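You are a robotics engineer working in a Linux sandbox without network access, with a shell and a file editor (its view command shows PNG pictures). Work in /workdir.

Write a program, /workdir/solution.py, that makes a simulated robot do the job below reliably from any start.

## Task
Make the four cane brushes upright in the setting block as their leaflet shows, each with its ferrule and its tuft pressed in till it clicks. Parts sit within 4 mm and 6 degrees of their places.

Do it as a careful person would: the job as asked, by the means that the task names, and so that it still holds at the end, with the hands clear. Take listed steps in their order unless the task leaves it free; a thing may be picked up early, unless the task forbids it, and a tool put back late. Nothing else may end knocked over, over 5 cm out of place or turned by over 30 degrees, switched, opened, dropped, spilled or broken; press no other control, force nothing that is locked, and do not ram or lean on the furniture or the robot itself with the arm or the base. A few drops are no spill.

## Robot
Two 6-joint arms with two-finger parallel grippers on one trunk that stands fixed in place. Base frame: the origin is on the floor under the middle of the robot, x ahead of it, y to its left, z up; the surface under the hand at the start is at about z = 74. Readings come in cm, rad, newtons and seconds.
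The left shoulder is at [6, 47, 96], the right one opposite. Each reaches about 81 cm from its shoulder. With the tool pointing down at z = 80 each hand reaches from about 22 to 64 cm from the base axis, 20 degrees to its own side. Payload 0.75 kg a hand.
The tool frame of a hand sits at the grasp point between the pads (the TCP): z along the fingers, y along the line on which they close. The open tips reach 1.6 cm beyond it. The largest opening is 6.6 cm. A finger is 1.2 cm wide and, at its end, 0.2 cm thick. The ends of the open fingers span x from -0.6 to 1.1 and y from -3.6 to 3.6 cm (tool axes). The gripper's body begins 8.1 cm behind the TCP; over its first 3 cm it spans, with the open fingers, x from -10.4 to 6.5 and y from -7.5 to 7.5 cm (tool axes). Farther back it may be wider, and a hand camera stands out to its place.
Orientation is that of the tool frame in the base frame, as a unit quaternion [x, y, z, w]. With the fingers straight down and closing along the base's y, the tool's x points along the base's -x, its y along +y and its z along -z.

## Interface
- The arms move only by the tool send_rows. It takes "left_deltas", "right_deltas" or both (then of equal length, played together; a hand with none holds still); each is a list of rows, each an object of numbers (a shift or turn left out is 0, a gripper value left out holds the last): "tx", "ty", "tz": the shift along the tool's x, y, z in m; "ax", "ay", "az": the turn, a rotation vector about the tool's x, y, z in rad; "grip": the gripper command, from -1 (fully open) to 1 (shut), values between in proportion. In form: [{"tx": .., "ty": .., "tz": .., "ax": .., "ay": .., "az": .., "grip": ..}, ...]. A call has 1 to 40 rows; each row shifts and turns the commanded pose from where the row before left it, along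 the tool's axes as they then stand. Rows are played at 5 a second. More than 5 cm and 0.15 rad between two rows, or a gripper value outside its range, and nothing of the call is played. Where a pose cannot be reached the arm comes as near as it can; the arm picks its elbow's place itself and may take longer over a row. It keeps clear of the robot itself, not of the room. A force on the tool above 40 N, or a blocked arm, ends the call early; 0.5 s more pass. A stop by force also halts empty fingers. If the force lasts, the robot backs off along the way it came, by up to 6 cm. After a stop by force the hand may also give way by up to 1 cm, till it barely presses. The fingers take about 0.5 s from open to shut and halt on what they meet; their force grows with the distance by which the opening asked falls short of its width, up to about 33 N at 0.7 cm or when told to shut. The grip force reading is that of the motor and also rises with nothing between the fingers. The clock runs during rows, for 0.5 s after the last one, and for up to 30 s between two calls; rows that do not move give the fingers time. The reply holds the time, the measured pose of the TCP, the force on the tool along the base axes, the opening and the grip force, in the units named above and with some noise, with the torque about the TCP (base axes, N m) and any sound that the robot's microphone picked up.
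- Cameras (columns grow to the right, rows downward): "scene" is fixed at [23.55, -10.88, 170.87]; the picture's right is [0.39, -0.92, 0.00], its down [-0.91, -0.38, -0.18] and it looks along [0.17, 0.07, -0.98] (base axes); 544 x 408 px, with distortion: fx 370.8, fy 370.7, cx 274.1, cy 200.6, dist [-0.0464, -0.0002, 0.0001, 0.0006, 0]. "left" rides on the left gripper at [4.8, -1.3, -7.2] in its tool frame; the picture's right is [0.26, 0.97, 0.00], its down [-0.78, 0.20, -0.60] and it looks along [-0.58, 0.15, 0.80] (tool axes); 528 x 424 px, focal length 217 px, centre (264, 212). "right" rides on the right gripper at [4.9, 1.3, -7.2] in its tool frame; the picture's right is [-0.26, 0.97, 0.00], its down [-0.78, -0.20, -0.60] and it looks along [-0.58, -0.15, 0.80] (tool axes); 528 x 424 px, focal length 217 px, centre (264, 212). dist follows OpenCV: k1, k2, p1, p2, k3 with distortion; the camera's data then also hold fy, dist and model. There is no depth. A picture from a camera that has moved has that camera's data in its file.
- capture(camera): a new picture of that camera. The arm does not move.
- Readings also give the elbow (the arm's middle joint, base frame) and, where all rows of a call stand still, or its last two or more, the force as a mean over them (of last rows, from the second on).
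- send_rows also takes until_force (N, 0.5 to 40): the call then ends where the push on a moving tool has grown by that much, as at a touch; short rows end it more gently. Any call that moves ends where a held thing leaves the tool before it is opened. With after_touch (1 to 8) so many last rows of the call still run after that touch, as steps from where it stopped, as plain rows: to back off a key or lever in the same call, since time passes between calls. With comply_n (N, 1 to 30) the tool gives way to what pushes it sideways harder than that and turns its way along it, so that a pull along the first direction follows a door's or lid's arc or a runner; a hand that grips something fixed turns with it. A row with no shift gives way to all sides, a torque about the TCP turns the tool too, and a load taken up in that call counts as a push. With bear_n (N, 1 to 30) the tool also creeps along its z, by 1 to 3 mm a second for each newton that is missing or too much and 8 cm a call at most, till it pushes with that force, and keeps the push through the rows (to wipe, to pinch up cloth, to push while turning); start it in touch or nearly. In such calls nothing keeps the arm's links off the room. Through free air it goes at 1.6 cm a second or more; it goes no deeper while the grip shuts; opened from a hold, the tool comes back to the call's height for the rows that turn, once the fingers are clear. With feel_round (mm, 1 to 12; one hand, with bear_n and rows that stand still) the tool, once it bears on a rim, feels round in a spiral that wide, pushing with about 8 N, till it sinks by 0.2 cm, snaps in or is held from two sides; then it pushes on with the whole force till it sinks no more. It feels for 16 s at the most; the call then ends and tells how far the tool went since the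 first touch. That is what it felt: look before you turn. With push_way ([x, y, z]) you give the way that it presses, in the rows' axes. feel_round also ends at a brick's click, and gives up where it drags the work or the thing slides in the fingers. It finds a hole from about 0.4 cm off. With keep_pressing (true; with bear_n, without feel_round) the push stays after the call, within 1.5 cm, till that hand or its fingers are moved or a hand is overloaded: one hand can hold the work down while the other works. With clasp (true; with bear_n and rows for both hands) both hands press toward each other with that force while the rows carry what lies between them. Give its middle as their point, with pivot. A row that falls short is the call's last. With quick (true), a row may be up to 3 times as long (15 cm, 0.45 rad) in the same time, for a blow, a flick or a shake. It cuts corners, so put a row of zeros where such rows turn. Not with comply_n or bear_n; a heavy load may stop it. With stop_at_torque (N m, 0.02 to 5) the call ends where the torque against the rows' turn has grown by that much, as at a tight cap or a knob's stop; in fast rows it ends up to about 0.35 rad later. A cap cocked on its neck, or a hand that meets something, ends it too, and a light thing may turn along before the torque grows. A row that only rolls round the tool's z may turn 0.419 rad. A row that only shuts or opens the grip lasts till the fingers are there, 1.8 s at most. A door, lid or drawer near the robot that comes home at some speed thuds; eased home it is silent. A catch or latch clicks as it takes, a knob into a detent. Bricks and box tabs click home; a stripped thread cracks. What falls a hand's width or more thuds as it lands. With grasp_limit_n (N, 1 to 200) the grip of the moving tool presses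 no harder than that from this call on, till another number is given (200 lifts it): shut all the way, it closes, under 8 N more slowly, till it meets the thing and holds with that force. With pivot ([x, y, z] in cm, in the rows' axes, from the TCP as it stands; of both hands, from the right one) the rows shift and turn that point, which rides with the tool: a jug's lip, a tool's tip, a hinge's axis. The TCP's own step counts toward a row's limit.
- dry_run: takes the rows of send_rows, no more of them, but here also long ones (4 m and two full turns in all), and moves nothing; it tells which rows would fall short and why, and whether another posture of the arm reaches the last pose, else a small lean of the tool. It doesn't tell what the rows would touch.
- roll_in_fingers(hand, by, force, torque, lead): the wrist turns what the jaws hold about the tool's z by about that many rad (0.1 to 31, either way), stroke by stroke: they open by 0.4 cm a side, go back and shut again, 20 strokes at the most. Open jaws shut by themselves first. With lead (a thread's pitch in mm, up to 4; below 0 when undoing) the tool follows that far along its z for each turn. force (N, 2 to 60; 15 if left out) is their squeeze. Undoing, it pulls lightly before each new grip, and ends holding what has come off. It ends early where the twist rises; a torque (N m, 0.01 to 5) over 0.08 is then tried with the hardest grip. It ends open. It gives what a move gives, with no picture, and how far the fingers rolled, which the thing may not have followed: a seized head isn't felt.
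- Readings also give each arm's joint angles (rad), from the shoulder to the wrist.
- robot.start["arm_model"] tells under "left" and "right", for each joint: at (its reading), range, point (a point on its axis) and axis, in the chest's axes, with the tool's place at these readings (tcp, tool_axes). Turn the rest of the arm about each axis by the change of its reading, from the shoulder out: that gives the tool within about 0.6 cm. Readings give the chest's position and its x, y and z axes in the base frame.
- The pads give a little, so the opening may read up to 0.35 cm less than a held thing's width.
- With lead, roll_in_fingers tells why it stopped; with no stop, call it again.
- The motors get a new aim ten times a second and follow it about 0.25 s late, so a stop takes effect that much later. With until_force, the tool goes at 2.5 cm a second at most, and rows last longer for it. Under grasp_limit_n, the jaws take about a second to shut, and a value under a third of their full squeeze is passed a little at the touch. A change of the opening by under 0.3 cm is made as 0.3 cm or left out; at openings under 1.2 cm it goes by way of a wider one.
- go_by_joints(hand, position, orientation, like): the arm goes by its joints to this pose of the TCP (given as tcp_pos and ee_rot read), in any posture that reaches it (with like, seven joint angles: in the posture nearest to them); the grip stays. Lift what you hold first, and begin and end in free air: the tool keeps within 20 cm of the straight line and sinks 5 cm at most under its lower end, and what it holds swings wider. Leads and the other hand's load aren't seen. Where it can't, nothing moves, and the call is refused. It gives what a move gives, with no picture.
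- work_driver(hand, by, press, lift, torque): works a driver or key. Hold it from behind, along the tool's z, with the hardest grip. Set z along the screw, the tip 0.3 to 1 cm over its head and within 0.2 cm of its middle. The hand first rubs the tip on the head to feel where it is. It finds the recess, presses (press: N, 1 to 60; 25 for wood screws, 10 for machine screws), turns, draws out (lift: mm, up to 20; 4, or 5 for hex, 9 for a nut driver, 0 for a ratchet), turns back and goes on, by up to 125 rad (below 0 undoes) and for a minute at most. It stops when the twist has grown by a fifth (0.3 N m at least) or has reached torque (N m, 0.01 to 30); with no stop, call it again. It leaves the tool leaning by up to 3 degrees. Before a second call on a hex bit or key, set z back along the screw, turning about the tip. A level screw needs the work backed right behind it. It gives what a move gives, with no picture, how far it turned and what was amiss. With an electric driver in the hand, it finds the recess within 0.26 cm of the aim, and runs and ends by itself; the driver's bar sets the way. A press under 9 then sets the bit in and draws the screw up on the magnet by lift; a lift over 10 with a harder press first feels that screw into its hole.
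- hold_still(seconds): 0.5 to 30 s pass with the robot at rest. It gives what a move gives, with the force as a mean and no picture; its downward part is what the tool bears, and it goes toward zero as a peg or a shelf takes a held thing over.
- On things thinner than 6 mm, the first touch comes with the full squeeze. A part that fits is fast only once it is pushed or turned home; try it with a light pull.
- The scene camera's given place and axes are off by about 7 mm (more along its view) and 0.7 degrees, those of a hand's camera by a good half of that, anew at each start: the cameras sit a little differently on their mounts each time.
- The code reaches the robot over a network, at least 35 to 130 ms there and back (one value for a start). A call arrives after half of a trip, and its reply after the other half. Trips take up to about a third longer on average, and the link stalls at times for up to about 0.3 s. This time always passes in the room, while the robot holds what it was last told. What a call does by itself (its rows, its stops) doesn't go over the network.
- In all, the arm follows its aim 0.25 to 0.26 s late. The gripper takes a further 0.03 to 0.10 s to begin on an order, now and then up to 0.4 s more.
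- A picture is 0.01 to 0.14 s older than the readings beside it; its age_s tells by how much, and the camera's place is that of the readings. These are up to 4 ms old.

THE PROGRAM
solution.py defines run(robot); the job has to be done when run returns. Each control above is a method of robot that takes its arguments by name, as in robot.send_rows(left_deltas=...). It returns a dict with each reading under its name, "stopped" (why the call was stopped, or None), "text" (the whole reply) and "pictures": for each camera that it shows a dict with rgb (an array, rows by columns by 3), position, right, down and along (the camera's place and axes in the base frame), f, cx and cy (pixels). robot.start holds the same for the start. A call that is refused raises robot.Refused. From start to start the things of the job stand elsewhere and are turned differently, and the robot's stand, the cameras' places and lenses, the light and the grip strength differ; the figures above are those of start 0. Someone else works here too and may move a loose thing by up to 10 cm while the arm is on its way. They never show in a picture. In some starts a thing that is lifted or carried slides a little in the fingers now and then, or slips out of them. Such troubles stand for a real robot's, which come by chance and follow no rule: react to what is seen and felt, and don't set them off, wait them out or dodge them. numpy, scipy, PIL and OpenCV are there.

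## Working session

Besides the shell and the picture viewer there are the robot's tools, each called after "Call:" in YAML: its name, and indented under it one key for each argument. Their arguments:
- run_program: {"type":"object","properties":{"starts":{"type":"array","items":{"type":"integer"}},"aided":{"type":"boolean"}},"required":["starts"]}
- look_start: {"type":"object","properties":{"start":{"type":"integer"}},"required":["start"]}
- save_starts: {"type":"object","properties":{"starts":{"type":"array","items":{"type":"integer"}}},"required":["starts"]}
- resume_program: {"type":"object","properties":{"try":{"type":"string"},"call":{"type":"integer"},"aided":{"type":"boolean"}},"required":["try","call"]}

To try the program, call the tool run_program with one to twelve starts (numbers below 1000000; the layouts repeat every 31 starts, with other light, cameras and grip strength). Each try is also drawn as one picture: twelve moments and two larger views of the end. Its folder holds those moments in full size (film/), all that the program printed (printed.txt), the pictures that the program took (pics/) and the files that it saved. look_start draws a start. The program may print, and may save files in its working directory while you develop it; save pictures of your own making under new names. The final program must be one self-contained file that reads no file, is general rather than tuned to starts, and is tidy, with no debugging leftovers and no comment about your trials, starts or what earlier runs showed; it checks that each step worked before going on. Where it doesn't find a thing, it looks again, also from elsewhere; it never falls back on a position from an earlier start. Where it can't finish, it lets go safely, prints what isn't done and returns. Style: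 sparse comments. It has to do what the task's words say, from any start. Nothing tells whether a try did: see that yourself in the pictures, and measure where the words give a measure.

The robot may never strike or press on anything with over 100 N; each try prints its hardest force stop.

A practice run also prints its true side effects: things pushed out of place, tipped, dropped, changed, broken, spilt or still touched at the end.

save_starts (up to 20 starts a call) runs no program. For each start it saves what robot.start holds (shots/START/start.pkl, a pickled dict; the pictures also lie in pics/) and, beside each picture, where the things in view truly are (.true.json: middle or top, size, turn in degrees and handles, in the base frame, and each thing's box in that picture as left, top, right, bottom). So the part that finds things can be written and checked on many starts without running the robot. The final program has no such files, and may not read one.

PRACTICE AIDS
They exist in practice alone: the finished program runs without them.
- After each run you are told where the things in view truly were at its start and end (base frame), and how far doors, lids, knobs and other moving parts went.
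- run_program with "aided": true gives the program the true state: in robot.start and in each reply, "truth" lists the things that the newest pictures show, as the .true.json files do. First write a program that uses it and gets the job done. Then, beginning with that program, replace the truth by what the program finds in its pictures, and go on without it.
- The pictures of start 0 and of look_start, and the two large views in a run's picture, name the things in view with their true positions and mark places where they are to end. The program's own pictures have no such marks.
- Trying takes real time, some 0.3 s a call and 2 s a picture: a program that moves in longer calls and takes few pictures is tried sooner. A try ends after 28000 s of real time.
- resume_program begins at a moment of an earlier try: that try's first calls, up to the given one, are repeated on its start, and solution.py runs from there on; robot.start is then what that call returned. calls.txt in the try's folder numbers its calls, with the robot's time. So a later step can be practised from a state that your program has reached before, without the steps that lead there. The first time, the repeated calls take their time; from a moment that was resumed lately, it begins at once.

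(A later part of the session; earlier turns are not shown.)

View /workdir/v/all0.png

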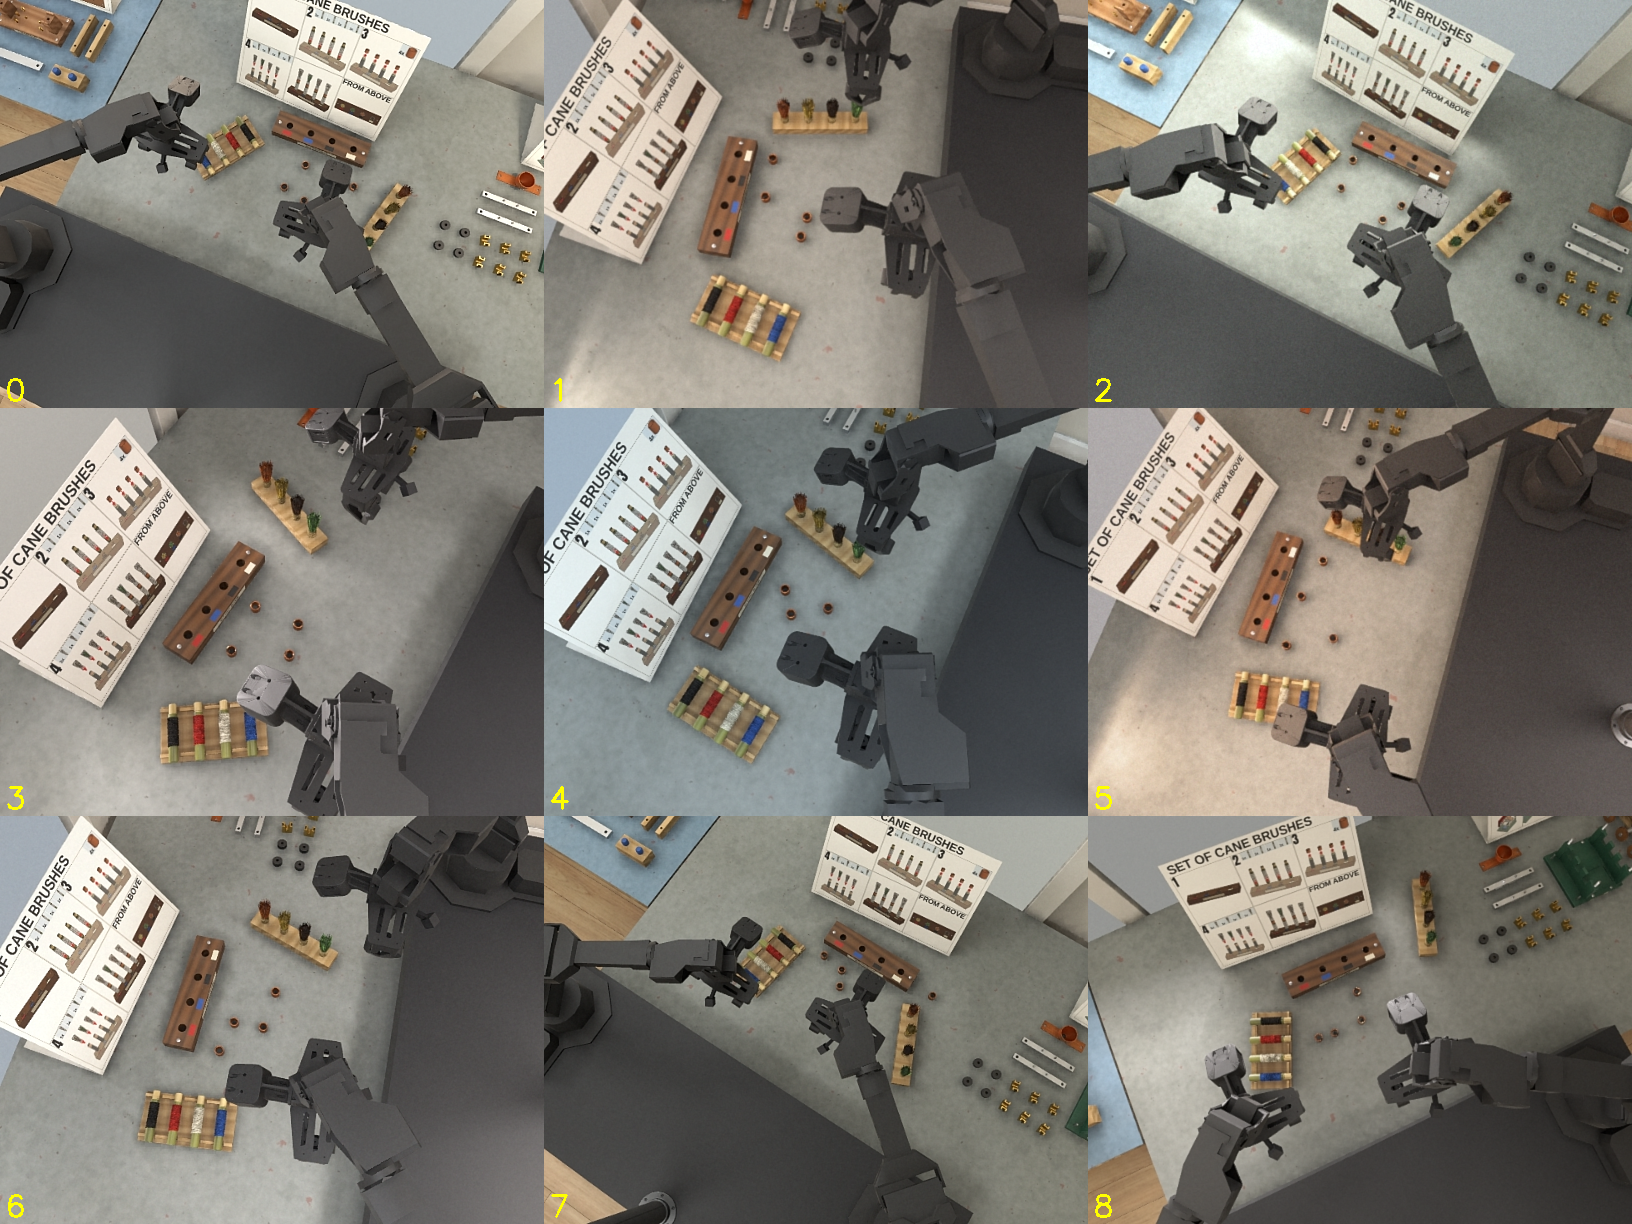

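View /workdir/v/all1.png

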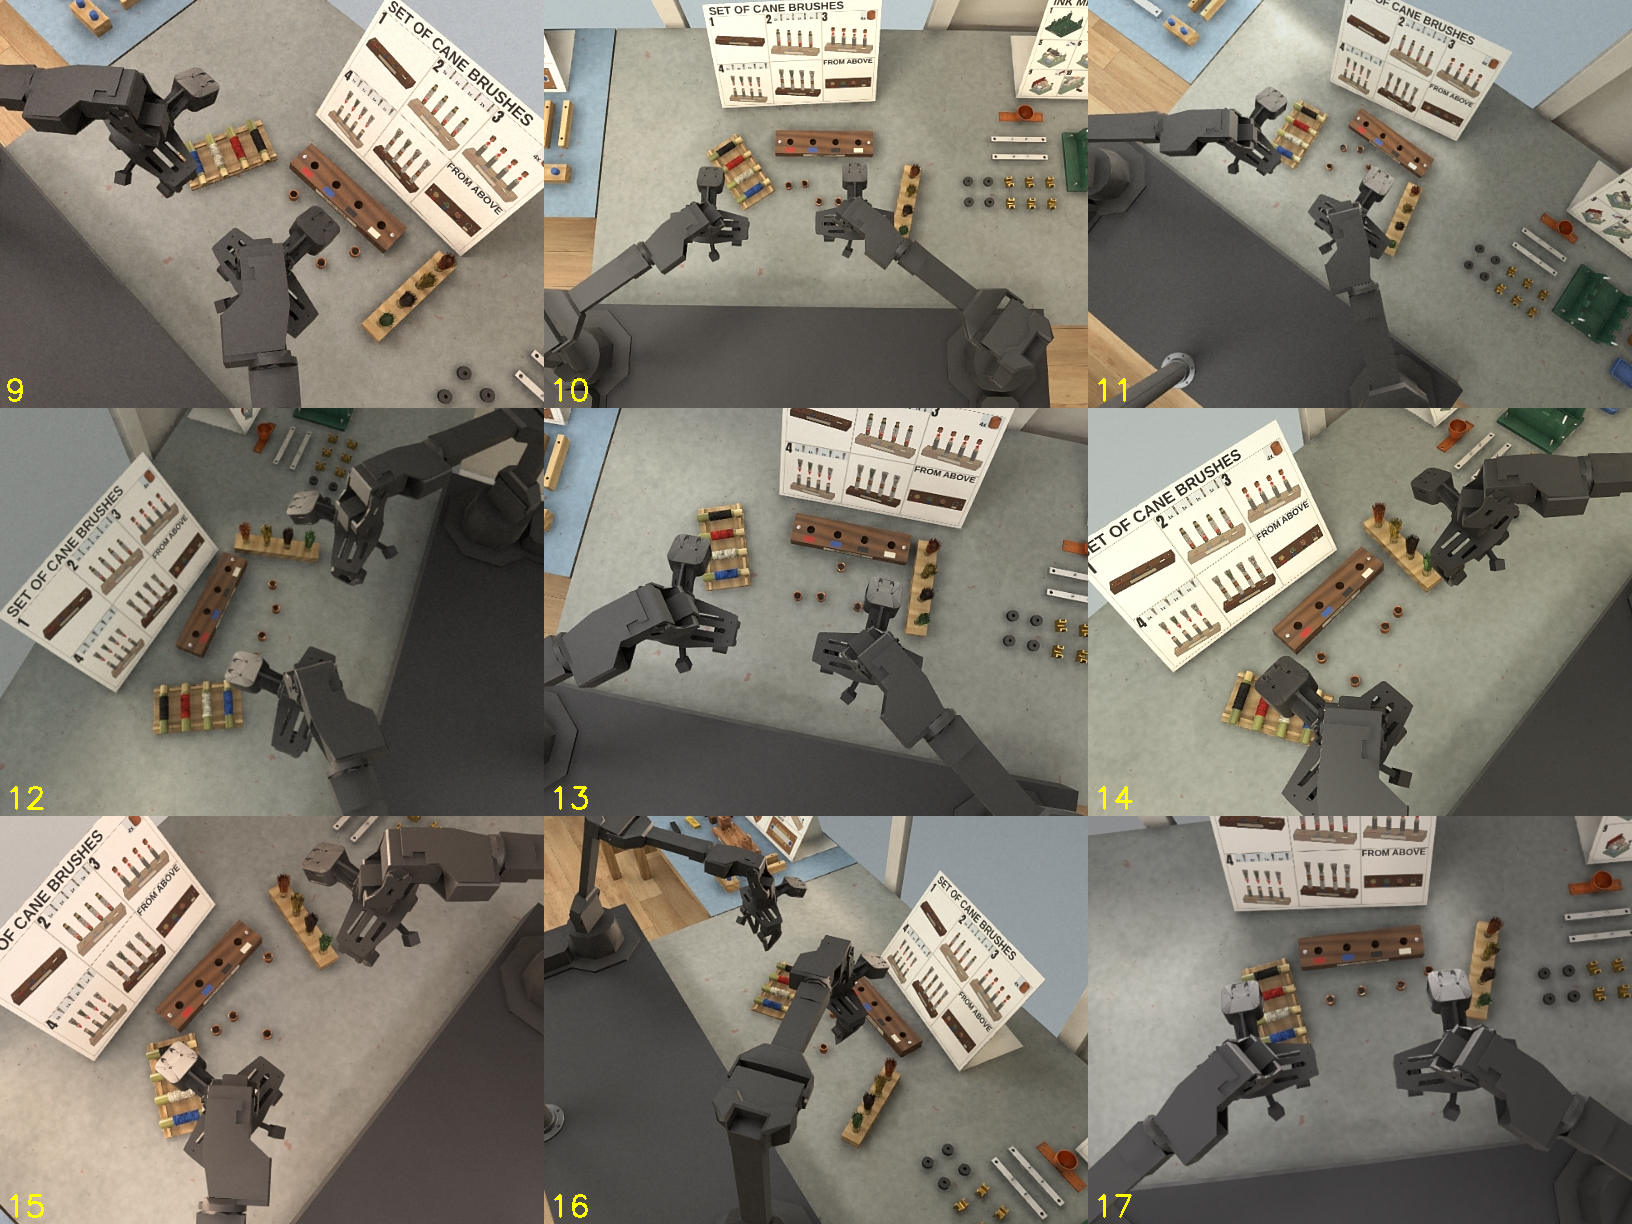

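View /workdir/v/all2.png

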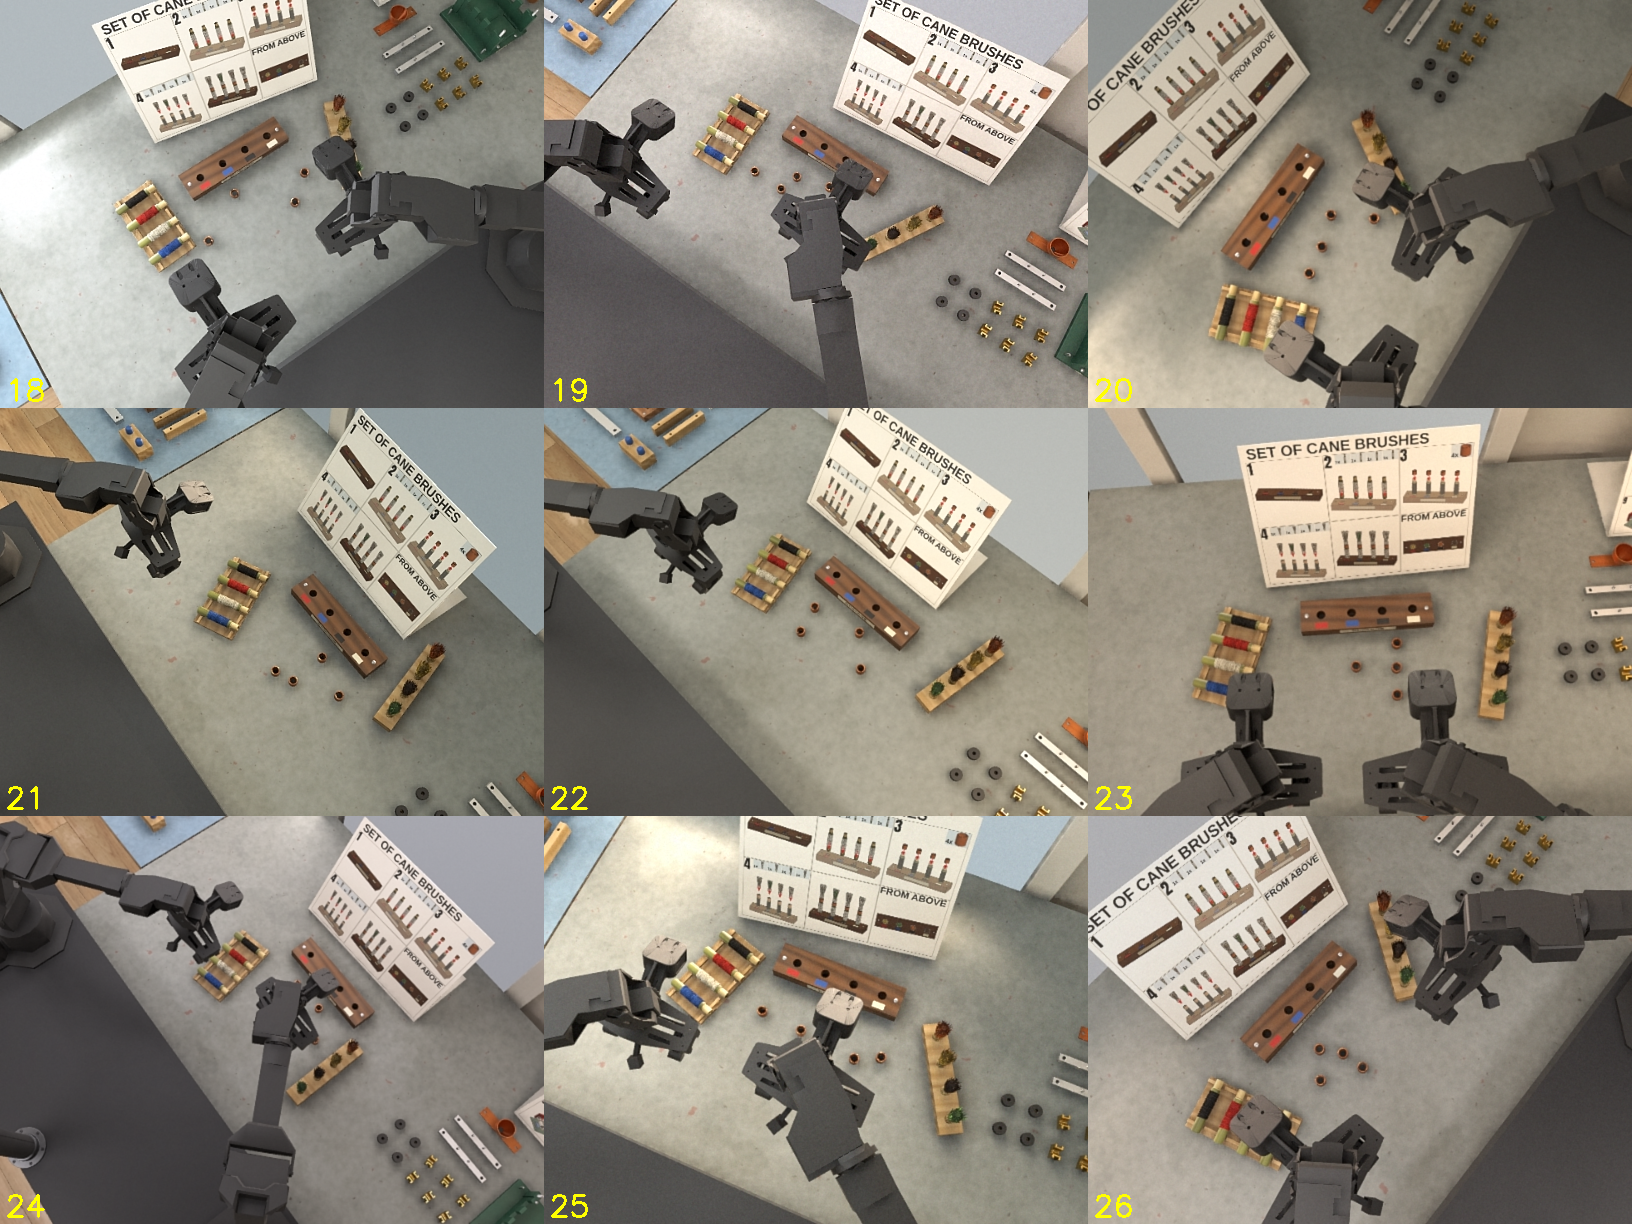

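Call:
look_start:
  start: 1

```text
time_s: 0.0
left_tcp_pos: [27.71, 8.49, 105.54]
left_ee_rot: [0.001, 1.0, 0.01, -0.005]
left_ft_force: [0.6, 0.1, -0.4]
left_torque: [0.01, -0.01, -0.03]
left_finger_gap: 6.59
left_gripper_force: 0.1
left_joint angles: [1.058, 0.307, 0.0, 1.173, 0.002, 1.682, 1.054]
left_elbow: [13.3, 34.2, 122.78]
right_tcp_pos: [36.56, -20.17, 104.24]
right_ee_rot: [-0.002, 1.0, -0.007, -0.009]
right_ft_force: [0.5, 0.5, -1.2]
right_torque: [0.02, 0.02, 0.01]
right_finger_gap: 6.59
right_gripper_force: 0.0
right_joint angles: [0.721, 0.176, 0.0, 1.403, 0.0, 1.585, 0.716]
right_elbow: [14.41, -39.69, 124.5]
chest position: [-0.0, -0.01, 96.02]
chest axes: [[1.0, 0.0, 0.0], [0.0, 1.0, 0.0], [0.0, 0.0, 1.0]]
pictures: runs/003_start1/pics/000_scene.png, runs/003_start1/pics/000_right.png, runs/003_start1/pics/000_left.png
```

```bash
cd /workdir; mkdir -p dev; cat > dev/base0.py <<'EOF'
import numpy as np, cv2, pickle, time
from scipy.spatial.transform import Rotation as Rot

def unit(v):
    v=np.asarray(v,float); return v/np.linalg.norm(v)
def frame(z,y):
    z=unit(z); y=unit(np.asarray(y,float)-z*np.dot(y,z)); return np.column_stack([np.cross(y,z),y,z])
LOG=[]
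class Arm:
    def __init__(s,robot,side):
        s.robot=robot; s.side=side; s.read(robot.start); s.cp=s.p.copy(); s.cR=s.R.copy(); s.grip=-1
    def read(s,r):
        s.r=r
        s.p=np.array(r[s.side+'_tcp_pos']); s.R=Rot.from_quat(r[s.side+'_ee_rot']).as_matrix()
        s.f=np.array(r[s.side+'_ft_force']); s.gap=r[s.side+'_finger_gap']; s.q=r[s.side+'_joint angles']
    def rows(s,p,R,step=3.0,turn=0.12,grip=None,p0=None,R0=None):
        p0=s.cp if p0 is None else p0; R0=s.cR if R0 is None else R0
        rv=Rot.from_matrix(R0.T@R).as_rotvec(); d=np.asarray(p)-p0
        n=int(max(1,np.ceil(np.linalg.norm(d)/step),np.ceil(np.linalg.norm(rv)/turn)))
        out=[]
        for i in range(n):
            Ri=R0@Rot.from_rotvec(rv*i/n).as_matrix(); t=Ri.T@d/n/100
            row=dict(zip(['tx','ty','tz','ax','ay','az'],map(float,list(t)+list(rv/n))))
            if grip is not None: row['grip']=grip
            out.append(row)
        return out
    def send(s,rows,**k):
        r=s.robot.send_rows(**{s.side+'_deltas':rows},**k); s.read(r); return r
    def go(s,p,R=None,step=3.0,turn=0.12,grip=None,**k):
        R=s.cR if R is None else R
        rows=s.rows(p,R,step,turn,grip)
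        for i in range(0,len(rows),40): r=s.send(rows[i:i+40],**k)
        s.cp=np.array(p,float); s.cR=R
        print(s.side,'cmd',np.round(p,2),'err',np.round(s.p-s.cp,2),np.round(np.degrees(Rot.from_matrix(s.R@R.T).as_rotvec()),1),'f',s.f,'q',s.q,r['stopped'],r['time_s'],list(r.get('pictures',{})))
        return r
    def shot(s,cam=None):
        r=s.robot.capture(camera=cam or s.side); LOG.append(r); return r
def save():
    pickle.dump(LOG,open('log.pkl','wb'))
def down(yaw=0,pitch=0):
    # yaw about base z; pitch>0 tips the fingers forward
    R=np.array([[-1,0,0],[0,1,0],[0,0,-1.]])
    return Rot.from_euler('z',yaw,degrees=True).as_matrix()@Rot.from_euler('y',-pitch,degrees=True).as_matrix()@R
EOF
cat dev/base0.py > solution.py; cat >> solution.py <<'EOF'
def run(robot):
    L=Arm(robot,'left'); R=Arm(robot,'right')
    print(robot.start.keys()); print(robot.start.get('truth'))
    print([m for m in dir(robot) if not m.startswith('_')])
    r=L.go([30,40,100],down(0)); print(r['text']); print(r.keys())
    R.go([30,-40,100],down(0))
    r=R.shot('scene'); print(r['text']); print(r.keys())
    R.go([45,-20,100],down(20,40))
    R.go([52,-10,100],down(20,70))
    R.shot()
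    R.go([58,-10,98],down(10,85))
    R.shot()
    R.go([58,-22,98],down(10,85))
    R.shot()
    R.go([58,0,98],down(10,85))
    R.shot()
    R.go([58,-10,88],down(10,80))
    R.shot()
    R.go([58,-20,88],down(10,80))
    R.shot()
    R.go([58,0,88],down(10,80))
    R.shot()
    R.go([50,-10,88],down(10,30))
    R.shot()
    R.go([47,-8,82],down(10,30))
    R.shot()
    R.go([45,-8,95],down(10,30))
    R.go([35,-35,95],down(10,30))
    R.shot()
    L.go([45,20,88],down(-30,20))
    L.shot()
    L.go([49,15,83],down(-30,20))
    L.shot()
    save()
EOF
cat shots/1/pics/000_scene.true.json | python3 -c "
import json,sys
for t in json.load(sys.stdin)['things']: print(t)"
```

```text
{'name': 'red-bound cane', 'centre': [54.2, 15.3, 75.5], 'size': [1.9, 1.9, 10.2], 'yaw': 168.0, 'tilt': 90, 'foot_top_z': [74.3, 76.7], 'box': [174, 284, 204, 337]}
{'name': 'copper ferrule', 'centre': [53.2, -8.9, 74.9], 'size': [1.9, 1.9, 1.8], 'yaw': -62.0, 'tilt': 0, 'foot_top_z': [74.0, 75.8], 'box': [217, 192, 227, 203]}
{'name': 'blue-bound cane', 'centre': [45.3, 17.4, 75.5], 'size': [1.9, 1.9, 10.2], 'yaw': 168.0, 'tilt': 90, 'foot_top_z': [74.3, 76.7], 'box': [218, 303, 247, 357]}
{'name': 'copper ferrule', 'centre': [44.2, -1.6, 74.9], 'size': [1.9, 1.9, 1.8], 'yaw': -86.0, 'tilt': 0, 'foot_top_z': [74.0, 75.8], 'box': [252, 231, 262, 243]}
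{'name': 'black-bound cane', 'centre': [58.7, 14.3, 75.5], 'size': [1.9, 1.9, 10.2], 'yaw': 168.0, 'tilt': 90, 'foot_top_z': [74.3, 76.7], 'box': [152, 275, 183, 328]}
{'name': 'copper ferrule', 'centre': [43.7, -6.0, 74.9], 'size': [1.9, 1.9, 1.8], 'yaw': -92.0, 'tilt': 0, 'foot_top_z': [74.0, 75.8], 'box': [258, 212, 267, 223]}
{'name': 'white-bound cane', 'centre': [49.7, 16.4, 75.5], 'size': [1.9, 1.9, 10.2], 'yaw': 168.0, 'tilt': 90, 'foot_top_z': [74.3, 76.7], 'box': [195, 294, 225, 347]}
{'name': 'copper ferrule', 'centre': [53.5, -18.0, 74.9], 'size': [1.9, 1.9, 1.8], 'yaw': -64.0, 'tilt': 0, 'foot_top_z': [74.0, 75.8], 'box': [224, 154, 233, 165]}
{'name': 'flax tuft', 'centre': [47.5, -28.2, 79.0], 'size': [2.8, 2.8, 8.5], 'yaw': -80.0, 'tilt': 0, 'foot_top_z': [74.8, 83.3], 'box': [257, 97, 271, 124]}
{'name': 'iris leaf tuft', 'centre': [37.2, -30.1, 79.0], 'size': [2.8, 2.8, 8.5], 'yaw': -80.0, 'tilt': 0, 'foot_top_z': [74.8, 83.3], 'box': [307, 97, 319, 123]}
{'name': 'pine needle tuft', 'centre': [52.6, -27.3, 79.0], 'size': [2.8, 2.8, 8.5], 'yaw': -80.0, 'tilt': 0, 'foot_top_z': [74.8, 83.3], 'box': [232, 97, 246, 124]}
{'name': 'coconut fibre tuft', 'centre': [42.4, -29.1, 79.0], 'size': [2.8, 2.8, 8.5], 'yaw': -80.0, 'tilt': 0, 'foot_top_z': [74.8, 83.3], 'box': [282, 97, 295, 124]}
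{'name': 'tuft holder', 'centre': [44.9, -28.7, 75.1], 'size': [4.4, 21.0, 2.2], 'yaw': -80.0, 'tilt': 0, 'foot_top_z': [74.0, 76.2], 'box': [228, 112, 324, 134]}
{'name': 'black thumb nut', 'centre': [45.2, -46.1, 74.8], 'size': [2.4, 2.4, 1.6], 'yaw': -90.0, 'tilt': 0, 'foot_top_z': [74.0, 75.6], 'box': [282, 55, 292, 66]}
{'name': 'cane rest', 'centre': [51.8, 15.9, 74.6], 'size': [10.0, 19.0, 1.2], 'yaw': -103.0, 'tilt': 0, 'foot_top_z': [74.0, 75.2], 'box': [145, 274, 257, 361]}
{'name': 'black thumb nut', 'centre': [50.8, -46.1, 74.8], 'size': [2.4, 2.4, 1.6], 'yaw': -90.0, 'tilt': 0, 'foot_top_z': [74.0, 75.6], 'box': [259, 52, 269, 63]}
```

View /workdir/runs/003_start1/pics/000_scene.png

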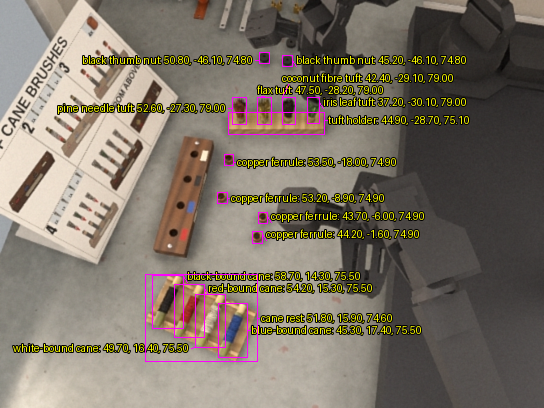

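```bash
cd /workdir; cat dev/base0.py > solution.py; cat >> solution.py <<'EOF'
def run(robot):
    L=Arm(robot,'left'); R=Arm(robot,'right')
    print(robot.start.keys()); print(robot.start.get('truth'))
    print([m for m in dir(robot) if not m.startswith('_')])
    r=L.go([30,40,100],down(0)); print(r['text']); print(r.keys())
    R.go([30,-40,100],down(0))
    r=R.shot('scene'); print(r['text']); print(r.keys())
    R.go([45,-20,100],down(20,20))
    R.go([58,-10,95],down(10,30))
    R.shot()
    R.go([64,-9,94],down(10,35))
    R.shot()
    R.go([64,-20,94],down(10,35))
    R.shot()
    R.go([64,0,94],down(10,35))
    R.shot()
    R.go([63,-9,84],down(10,35))
    R.shot()
    R.go([63,-20,84],down(10,35))
    R.shot()
    R.go([63,0,84],down(10,35))
    R.shot()
    R.go([55,-10,84],down(10,0))
    R.shot()
    R.go([45,-5,80],down(10,0))
    R.shot()
    R.go([45,-8,95],down(10,0))
    R.go([45,-22,88],down(-60,0))
    R.shot()
    L.go([45,20,88],down(-30,0))
    L.shot()
    L.go([51,15,81],down(-12,0))
    L.shot()
    save()
EOF
```

```text
(no output)
```

Call:
run_program:
  starts: [1]
  aided: true

```text
start 1: the program ran to its end; ended at 32 s after 29 calls; force stops 0; side effects: none; picture: runs/004_start1/film.png
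truly, at the start (base frame, cm): red-bound cane middle [54.2, 15.3, 75.5], turned 168.0 degrees; copper ferrule middle [53.2, -8.9, 74.9], turned -62.0 degrees; blue-bound cane middle [45.3, 17.4, 75.5], turned 168.0 degrees; copper ferrule middle [44.2, -1.6, 74.9], turned -86.0 degrees; black-bound cane middle [58.7, 14.3, 75.5], turned 168.0 degrees; copper ferrule middle [43.7, -6.0, 74.9], turned -92.0 degrees; white-bound cane middle [49.7, 16.4, 75.5], turned 168.0 degrees; copper ferrule middle [53.5, -18.0, 74.9], turned -64.0 degrees; flax tuft middle [47.5, -28.2, 79.0], turned -80.0 degrees; iris leaf tuft middle [37.2, -30.1, 79.0], turned -80.0 degrees; pine needle tuft middle [52.6, -27.3, 79.0], turned -80.0 degrees; coconut fibre tuft middle [42.4, -29.1, 79.0], turned -80.0 degrees; tuft holder middle [44.9, -28.7, 75.1], turned -80.0 degrees; black thumb nut middle [45.2, -46.1, 74.8], turned -90.0 degrees; cane rest middle [51.8, 15.9, 74.6], turned -103.0 degrees; black thumb nut middle [50.8, -46.1, 74.8], turned -90.0 degrees
truly, at the end (base frame, cm): red-bound cane middle [54.2, 15.3, 75.5], turned 168.0 degrees; copper ferrule middle [53.2, -8.9, 74.9], turned -62.0 degrees; blue-bound cane middle [45.3, 17.4, 75.5], turned 168.0 degrees; copper ferrule middle [44.2, -1.6, 74.9], turned -86.0 degrees; black-bound cane middle [58.7, 14.3, 75.5], turned 168.0 degrees; copper ferrule middle [43.7, -6.0, 74.9], turned -92.0 degrees; white-bound cane middle [49.7, 16.4, 75.5], turned 168.0 degrees; copper ferrule middle [53.5, -18.0, 74.9], turned -64.0 degrees; flax tuft middle [47.5, -28.2, 79.0], turned -80.0 degrees; iris leaf tuft middle [37.2, -30.1, 79.0], turned -80.0 degrees; pine needle tuft middle [52.6, -27.3, 79.0], turned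 -80.0 degrees; coconut fibre tuft middle [42.4, -29.1, 79.0], turned -80.0 degrees; cane rest middle [51.8, 15.9, 74.6], turned -103.0 degrees; tuft holder middle [44.9, -28.7, 75.1], turned -80.0 degrees; black thumb nut middle [45.2, -46.1, 74.8], turned -90.0 degrees; black thumb nut middle [50.8, -46.1, 74.8], turned -90.0 degrees
w', 'right_tcp_pos', 'right_ee_rot', 'right_ft_force', 'right_torque', 'right_finger_gap', 'right_gripper_force', 'right_joint angles', 'right_elbow', "left joints allow a turn about the tool's z of", 'chest position', 'chest axes', 'truth', 'pictures'])
right cmd [ 30 -40 100] err [0.03 0.5  0.01] [ 0.3  0.  -0.2] f [6.  3.4 2.4] q [0.298, -0.332, 0.0, 2.115, 0.005, 1.358, 0.3] None 5.0 []
taken
dict_keys(['stopped', 'text', 'taken', 'truth', 'pictures'])
right cmd [ 45 -20 100] err [-0.49 -0.2   0.1 ] [-0.1  0.5 -0.7] f [-7.7 -6.9 -2.7] q [0.651, 0.173, 0.0, 1.585, -0.115, 1.061, 0.353] None 7.4 []
right cmd [ 58 -10  95] err [-0.2  -0.15  0.  ] [-0.3  0.8  0.2] f [-12.5 -11.5  -2.5] q [0.695, 0.759, 0.0, 0.852, -0.278, 1.096, 0.59] None 9.2 []
right cmd [64 -9 94] err [-0.81  0.19 -0.07] [-0.2  1.1 -0.2] f [-8.  -6.  -0.2] q [0.665, 1.096, 0.0, 0.269, -0.281, 1.255, 0.51] None 10.4 []
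right cmd [ 64 -20  94] err [-0.88 -0.12 -1.21] [-0.3  1.7 -0.5] f [15.2  9.1 -0.1] q [0.496, 0.672, 0.0, 1.108, -0.243, 0.822, 0.445] None 12.1 []
right cmd [64  0 94] err [-0.75 -8.84 -0.03] [-0.   1.  -0.2] f [-7.8 -5.9  1. ] q [0.665, 1.093, 0.0, 0.278, -0.283, 1.25, 0.513] None 13.8 []
right cmd [63 -9 84] err [-1.09 -8.33 -1.24] [-0.9  1.8  0.2] f [14.5  9.2 -5. ] q [0.553, 0.813, 0.0, 1.196, -0.363, 0.62, 0.613] None 15.6 []
right cmd [ 63 -20  84] err [-0.94 -8.39 -0.99] [-0.1  1.8 -0.2] f [12.4  5.3 -4.8] q [0.353, 0.66, 0.0, 1.487, -0.234, 0.433, 0.367] None 17.0 []
right cmd [63  0 84] err [-0.75 -9.09  0.12] [-0.5  0.8  0.2] f [-15.8 -12.    1.6] q [0.672, 1.004, 0.0, 0.782, -0.367, 0.855, 0.663] None 19.1 []
right cmd [ 55 -10  84] err [-0.91 -8.46 -0.85] [-0.6  1.2 -0. ] f [13.6  8.4 -3.2] q [0.534, 0.899, 0.0, 0.904, 0.003, 1.363, 0.358] None 21.1 []
right cmd [45 -5 80] err [-0.61 -8.92 -0.6 ] [-0.7  1.2  0.3] f [11.3  8.8 -5.2] q [0.71, 0.752, 0.0, 1.321, 0.005, 1.093, 0.527] None 22.6 []
right cmd [45 -8 95] err [-1.06 -8.44 -0.92] [-1.1  1.6  0.2] f [-1.   0.1 -5.4] q [0.677, 0.51, 0.0, 1.237, 0.003, 1.428, 0.497] None 24.4 []
right cmd [ 45 -22  88] err [-0.83 -8.45 -0.15] [-0.1  1.1  0.7] f [10.1  4.5 -2.7] q [0.407, 0.342, 0.0, 1.731, 0.009, 1.087, 1.438] None 27.3 []
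left cmd [45 20 88] err [-0.04  0.26  0.3 ] [-0.6  0.5  0.6] f [-8.4  5.5 -0.7] q [0.597, 0.496, 0.0, 1.461, 0.014, 1.189, 0.077] None 30.0 []
left cmd [51 15 81] err [-0.25  0.28  0.08] [-0.5  0.4 -0.1] f [-10.2   8.3   1.6] q [0.613, 0.859, 0.0, 1.054, 0.012, 1.23, 0.396] None 31.4 []
```

```bash
cd /workdir/runs/004_start1; ls . pics film; head -c 6000 printed.txt | cut -c1-700; cat calls.txt | cut -c1-200 | head -12
```

```text
.:
calls.txt
film
film.png
log.pkl
pics
printed.txt
solution.py

film:
00_0s.png
01_5s.png
02_5s.png
03_10s.png
04_10s.png
05_16s.png
06_16s.png
07_21s.png
08_21s.png
09_27s.png
10_27s.png
11_32s.png

pics:
000_left.json
000_left.png
000_right.json
000_right.png
000_scene.json
000_scene.png
003_scene.json
003_scene.png
006_right.json
006_right.png
009_right.json
009_right.png
011_right.json
011_right.png
013_right.json
013_right.png
016_right.json
016_right.png
018_right.json
018_right.png
020_right.json
020_right.png
023_right.json
023_right.png
025_right.json
025_right.png
029_right.json
029_right.png
031_left.json
031_left.png
033_left.json
033_left.png
dict_keys(['stopped', 'text', 'time_s', 'left_tcp_pos', 'left_ee_rot', 'left_ft_force', 'left_torque', 'left_finger_gap', 'left_gripper_force', 'left_joint angles', 'left_elbow', 'right_tcp_pos', 'right_ee_rot', 'right_ft_force', 'right_torque', 'right_finger_gap', 'right_gripper_force', 'right_joint angles', 'right_elbow', 'chest position', 'chest axes', 'truth', 'pictures', 'arm_model'])
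[{'name': 'red-bound cane', 'centre': [54.2, 15.3, 75.5], 'size': [1.9, 1.9, 10.2], 'yaw': 168.0, 'tilt': 90, 'foot_top_z': [74.3, 76.7]}, {'name': 'copper ferrule', 'centre': [53.2, -8.9, 74.9], 'size': [1.9, 1.9, 1.8], 'yaw': -62.0, 'tilt': 0, 'foot_top_z': [74.0, 75.8]}, {'name': 'blue-bound cane', 'centre': [45.3, 17.4, 75.5], 'size': [1.9, 1.9, 10.2], 'yaw': 168.0, 'tilt': 90, 'foot_top_z': [74.3, 76.7]}, {'name': 'copper ferrule', 'centre': [44.2, -1.6, 74.9], 'size': [1.9, 1.9, 1.8], 'yaw': -86.0, 'tilt': 0, 'foot_top_z': [74.0, 75.8]}, {'name': 'black-bound cane', 'centre': [58.7, 14.3, 75.5], 'size': [1.9, 1.9, 10.2], 'yaw': 168.0, 'tilt': 90, 'foot_top_z': [74.3, 76.7]}, {'name': '
['Refused', 'start']
left cmd [ 30  40 100] err [ 0.02 -0.07 -0.14] [-0.8  0.2 -0.1] f [ 6.4 -3.   2.2] q [0.276, -0.335, 0.0, 2.122, 0.014, 1.354, 0.271] None 2.8 []
time_s: 2.8
left_tcp_pos: [30.02, 39.93, 99.86]
left_ee_rot: [0.001, 1.0, -0.007, -0.002]
left_ft_force: [6.4, -3.0, 2.2]
left_torque: [0.09, 0.11, 0.05]
left_finger_gap: 6.59
left_gripper_force: 0.1
left_joint angles: [0.276, -0.335, 0.0, 2.122, 0.014, 1.354, 0.271]
left_elbow: [1.91, 48.09, 126.31]
right_tcp_pos: [36.53, -20.2, 104.25]
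right_ee_rot: [-0.002, 1.0, -0.008, -0.009]
right_ft_force: [-2.6, -1.1, -0.8]
right_torque: [0.11, -0.05, -0.01]
right_finger_gap: 6.59
right_gripper_force: 0.0
right_joint angles: [0.719, 0.176, 0.0, 1.403, 0.0, 1.587, 0.716]
right_elbow: [14.41, -39.69, 124.5]
left joints allow a turn about the tool's z of: [3.316, -2.793]
chest position: [-0.0, -0.01, 96.02]
chest axes: [[1.0, 0.0, 0.0], [0.0, 1.0, 0.0], [0.0, 0.0, 1.0]]
dict_keys(['stopped', 'text', 'time_s', 'left_tcp_pos', 'left_ee_rot', 'left_ft_force', 'left_torque', 'left_finger_gap', 'left_gripper_force', 'left_joint angles', 'left_elbow', 'right_tcp_pos', 'right_ee_rot', 'right_ft_force', 'right_torque', 'right_finger_gap', 'right_gripper_force', 'right_joint angles', 'right_elbow', "left joints allow a turn about the tool's z of", 'chest position', 'chest axes', 'truth', 'pictures'])
right cmd [ 30 -40 100] err [0.03 0.5  0.01] [ 0.3  0.  -0.2] f [6.  3.4 2.4] q [0.298, -0.332, 0.0, 2.115, 0.005, 1.358, 0.3] None 5.0 []
taken
dict_keys(['stopped', 'text', 'taken', 'truth', 'pictures'])
right cmd [ 45 -20 100] err [-0.49 -0.2   0.1 ] [-0.1  0.5 -0.7] f [-7.7 -6.9 -2.7] q [0.651, 0.173, 0.0, 1.585, -0.115, 1.061, 0.353] None 7.4 []
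right cmd [ 58 -10  95] err [-0.2  -0.15  0.  ] [-0.3  0.8  0.2] f [-12.5 -11.5  -2.5] q [0.695, 0.759, 0.0, 0.852, -0.278, 1.096, 0.59] None 9.2 []
right cmd [64 -9 94] err [-0.81  0.19 -0.07] [-0.2  1.1 -0.2] f [-8.  -6.  -0.2] q [0.665, 1.096, 0.0, 0.269, -0.281, 1.255, 0.51] None 10.4 []
right cmd [ 64 -20  94] err [-0.88 -0.12 -1.21] [-0.3  1.7 -0.5] f [15.2  9.1 -0.1] q [0.496, 0.672, 0.0, 1.108, -0.243, 0.822, 0.445] None 12.1 []
right cmd [64  0 94] err [-0.75 -8.84 -0.03] [-0.   1.  -0.2] f [-7.8 -5.9  1. ] q [0.665, 1.093, 0.0, 0.278, -0.283, 1.25, 0.513] None 13.8 []
right cmd [63 -9 84] err [-1.09 -8.33 -1.24] [-0.9  1.8  0.2] f [14.5  9.2 -5. ] q [0.553, 0.813, 0.0, 1.196, -0.363, 0.62, 0.613] None 15.6 []
right cmd [ 63 -20  84] err [-0.94 -8.39 -0.99] [-0.1  1.8 -0.2] f [12.4  5.3 -4.8] q [0.353, 0.66, 0.0, 1.487, -0.234, 0.433, 0.367] None 17.0 []
right cmd [63  0 84] err [-0.75 -9.09  0.12] [-0.5  0.8  0.2] f [-15.8 -12.    1.6] q [0.672, 1.004, 0.0, 0.782, -0.367, 0.855, 0.663] None 19.1 []
right cmd [ 55 -10  84] err [-0.91 -8.46 -0.85] [-0.6  1.2 -0. ] f [13.6  8.4 -3.2] q [0.534, 0.899, 0.0, 0.904, 0.003, 1.363, 0.358] None 21.1 []
right cmd [45 -5 80] err [-0.61 -8.92 -0.6 ] [-0.7  1.2  0.3] f [11.3  8.8 -5.2] q [0.71, 0.752, 0.0, 1.321, 0.005, 1.093, 0.527] None 22.6 []
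right cmd [45 -8 95] err [-1.06 -8.44 -0.92] [-1.1  1.6  0.2] f [-1.   0.1 -5.4] q [0.677, 0.51, 0.0, 1.237, 0.003, 1.428, 0.497] None 24.4 []
right cmd [ 45 -22  88] err [-0.83 -8.45 -0.15] [-0.1  1.1  0.7] f [10.1  4.5 -2.7] q [0.407, 0.342, 0.0, 1.731, 0.009, 1.087, 1.438] None 27.3 []
left cmd [45 20 88] err [-0.04  0.26  0.3 ] [-0.6  0.5  0.6] f [-8.4  5.5 -0.7] q [0.59
1 2.8 s send_rows
2 5.0 s send_rows
3 5.0 s capture
4 7.4 s send_rows
5 9.2 s send_rows
6 9.3 s capture
7 10.4 s send_rows
8 10.5 s capture
9 12.1 s send_rows
10 12.2 s capture
11 13.8 s send_rows
12 13.9 s capture
```

```bash
cd /workdir; cat > dev/mont.py <<'EOF'
import cv2, numpy as np, sys, os
def mont(files,out,cols=3,scale=1.0,rot=False,crop=None):
    ims=[]
    for f in files:
        im=cv2.imread(f)
        if crop: im=im[crop[1]:crop[3],crop[0]:crop[2]]
        if rot and 'scene' not in f: im=im[::-1,::-1].copy()
        im=cv2.resize(im,None,fx=scale,fy=scale,interpolation=cv2.INTER_CUBIC if scale>1 else cv2.INTER_AREA)
        cv2.putText(im,os.path.basename(f)[:-4],(3,14),0,0.5,(0,255,255),1)
        ims.append(im)
    h=max(i.shape[0] for i in ims); w=max(i.shape[1] for i in ims)
    rows=(len(ims)+cols-1)//cols
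    M=np.zeros((rows*h,cols*w,3),np.uint8)
    for k,im in enumerate(ims): M[k//cols*h:k//cols*h+im.shape[0],k%cols*w:k%cols*w+im.shape[1]]=im
    cv2.imwrite(out,M)
if __name__=='__main__':
    import argparse
    a=argparse.ArgumentParser(); a.add_argument('files',nargs='+'); a.add_argument('-o',default='/workdir/v/m.png'); a.add_argument('-c',type=int,default=3); a.add_argument('-s',type=float,default=1); a.add_argument('-r',action='store_true'); a.add_argument('-k',default=None)
    a=a.parse_args(); mont(a.files,a.o,a.c,a.s,a.r,[int(x) for x in a.k.split(',')] if a.k else None)
EOF
cd runs/004_start1/pics; python3 /workdir/dev/mont.py -r 006_right.png 009_right.png 011_right.png 013_right.png 016_right.png 020_right.png 023_right.png 029_right.png 033_left.png
```

```text
(no output)
```

View /workdir/v/m.png

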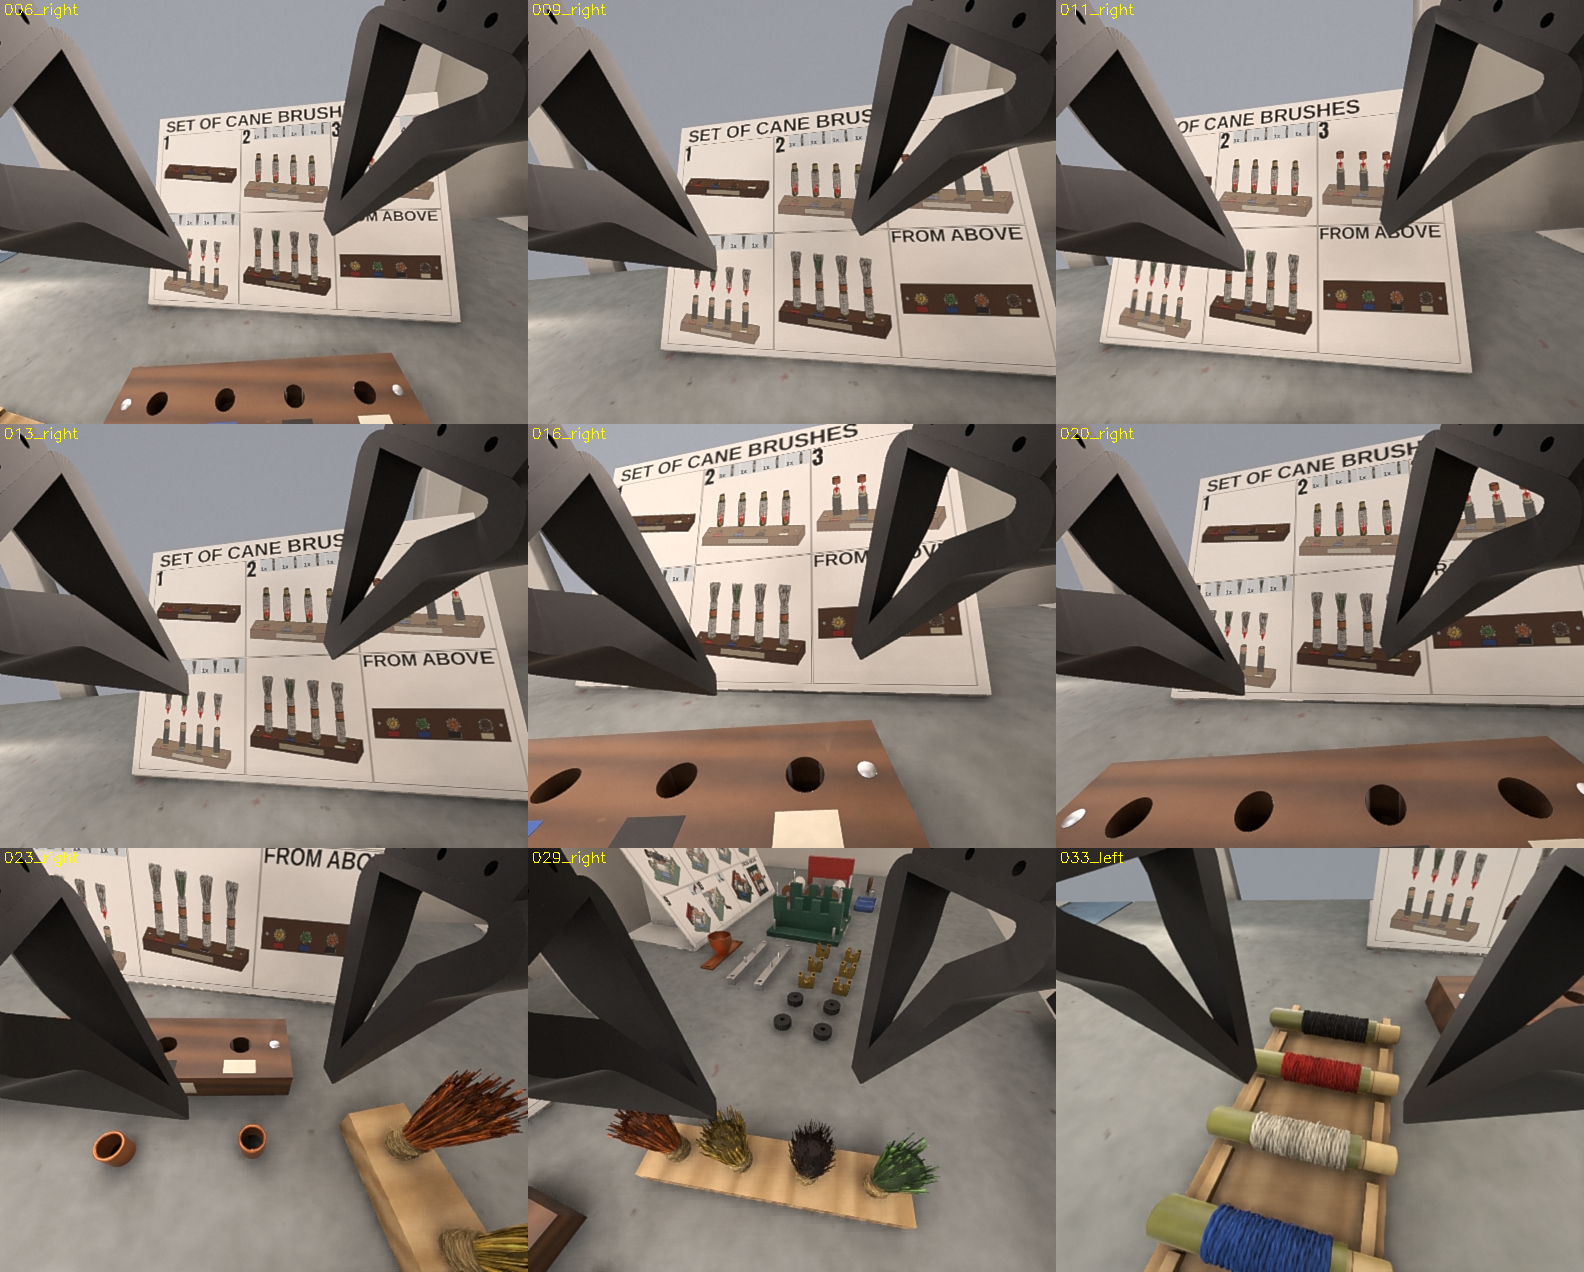

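```bash
cd /workdir; python3 -c "
import cv2,numpy as np
def c(f,box,s):
    im=cv2.imread('runs/004_start1/pics/'+f)[::-1,::-1]
    return cv2.resize(im[box[1]:box[3],box[0]:box[2]],(800,600),interpolation=cv2.INTER_CUBIC)
a=c('016_right.png',(160,30,360,180),4); b=c('016_right.png',(150,130,330,265),4); d=c('009_right.png',(350,220,528,350),4); e=c('013_right.png',(120,220,300,355),4)
cv2.imwrite('v/m.png',np.vstack([np.hstack([a,b]),np.hstack([d,e])]))
"
```

```text
(no output)
```

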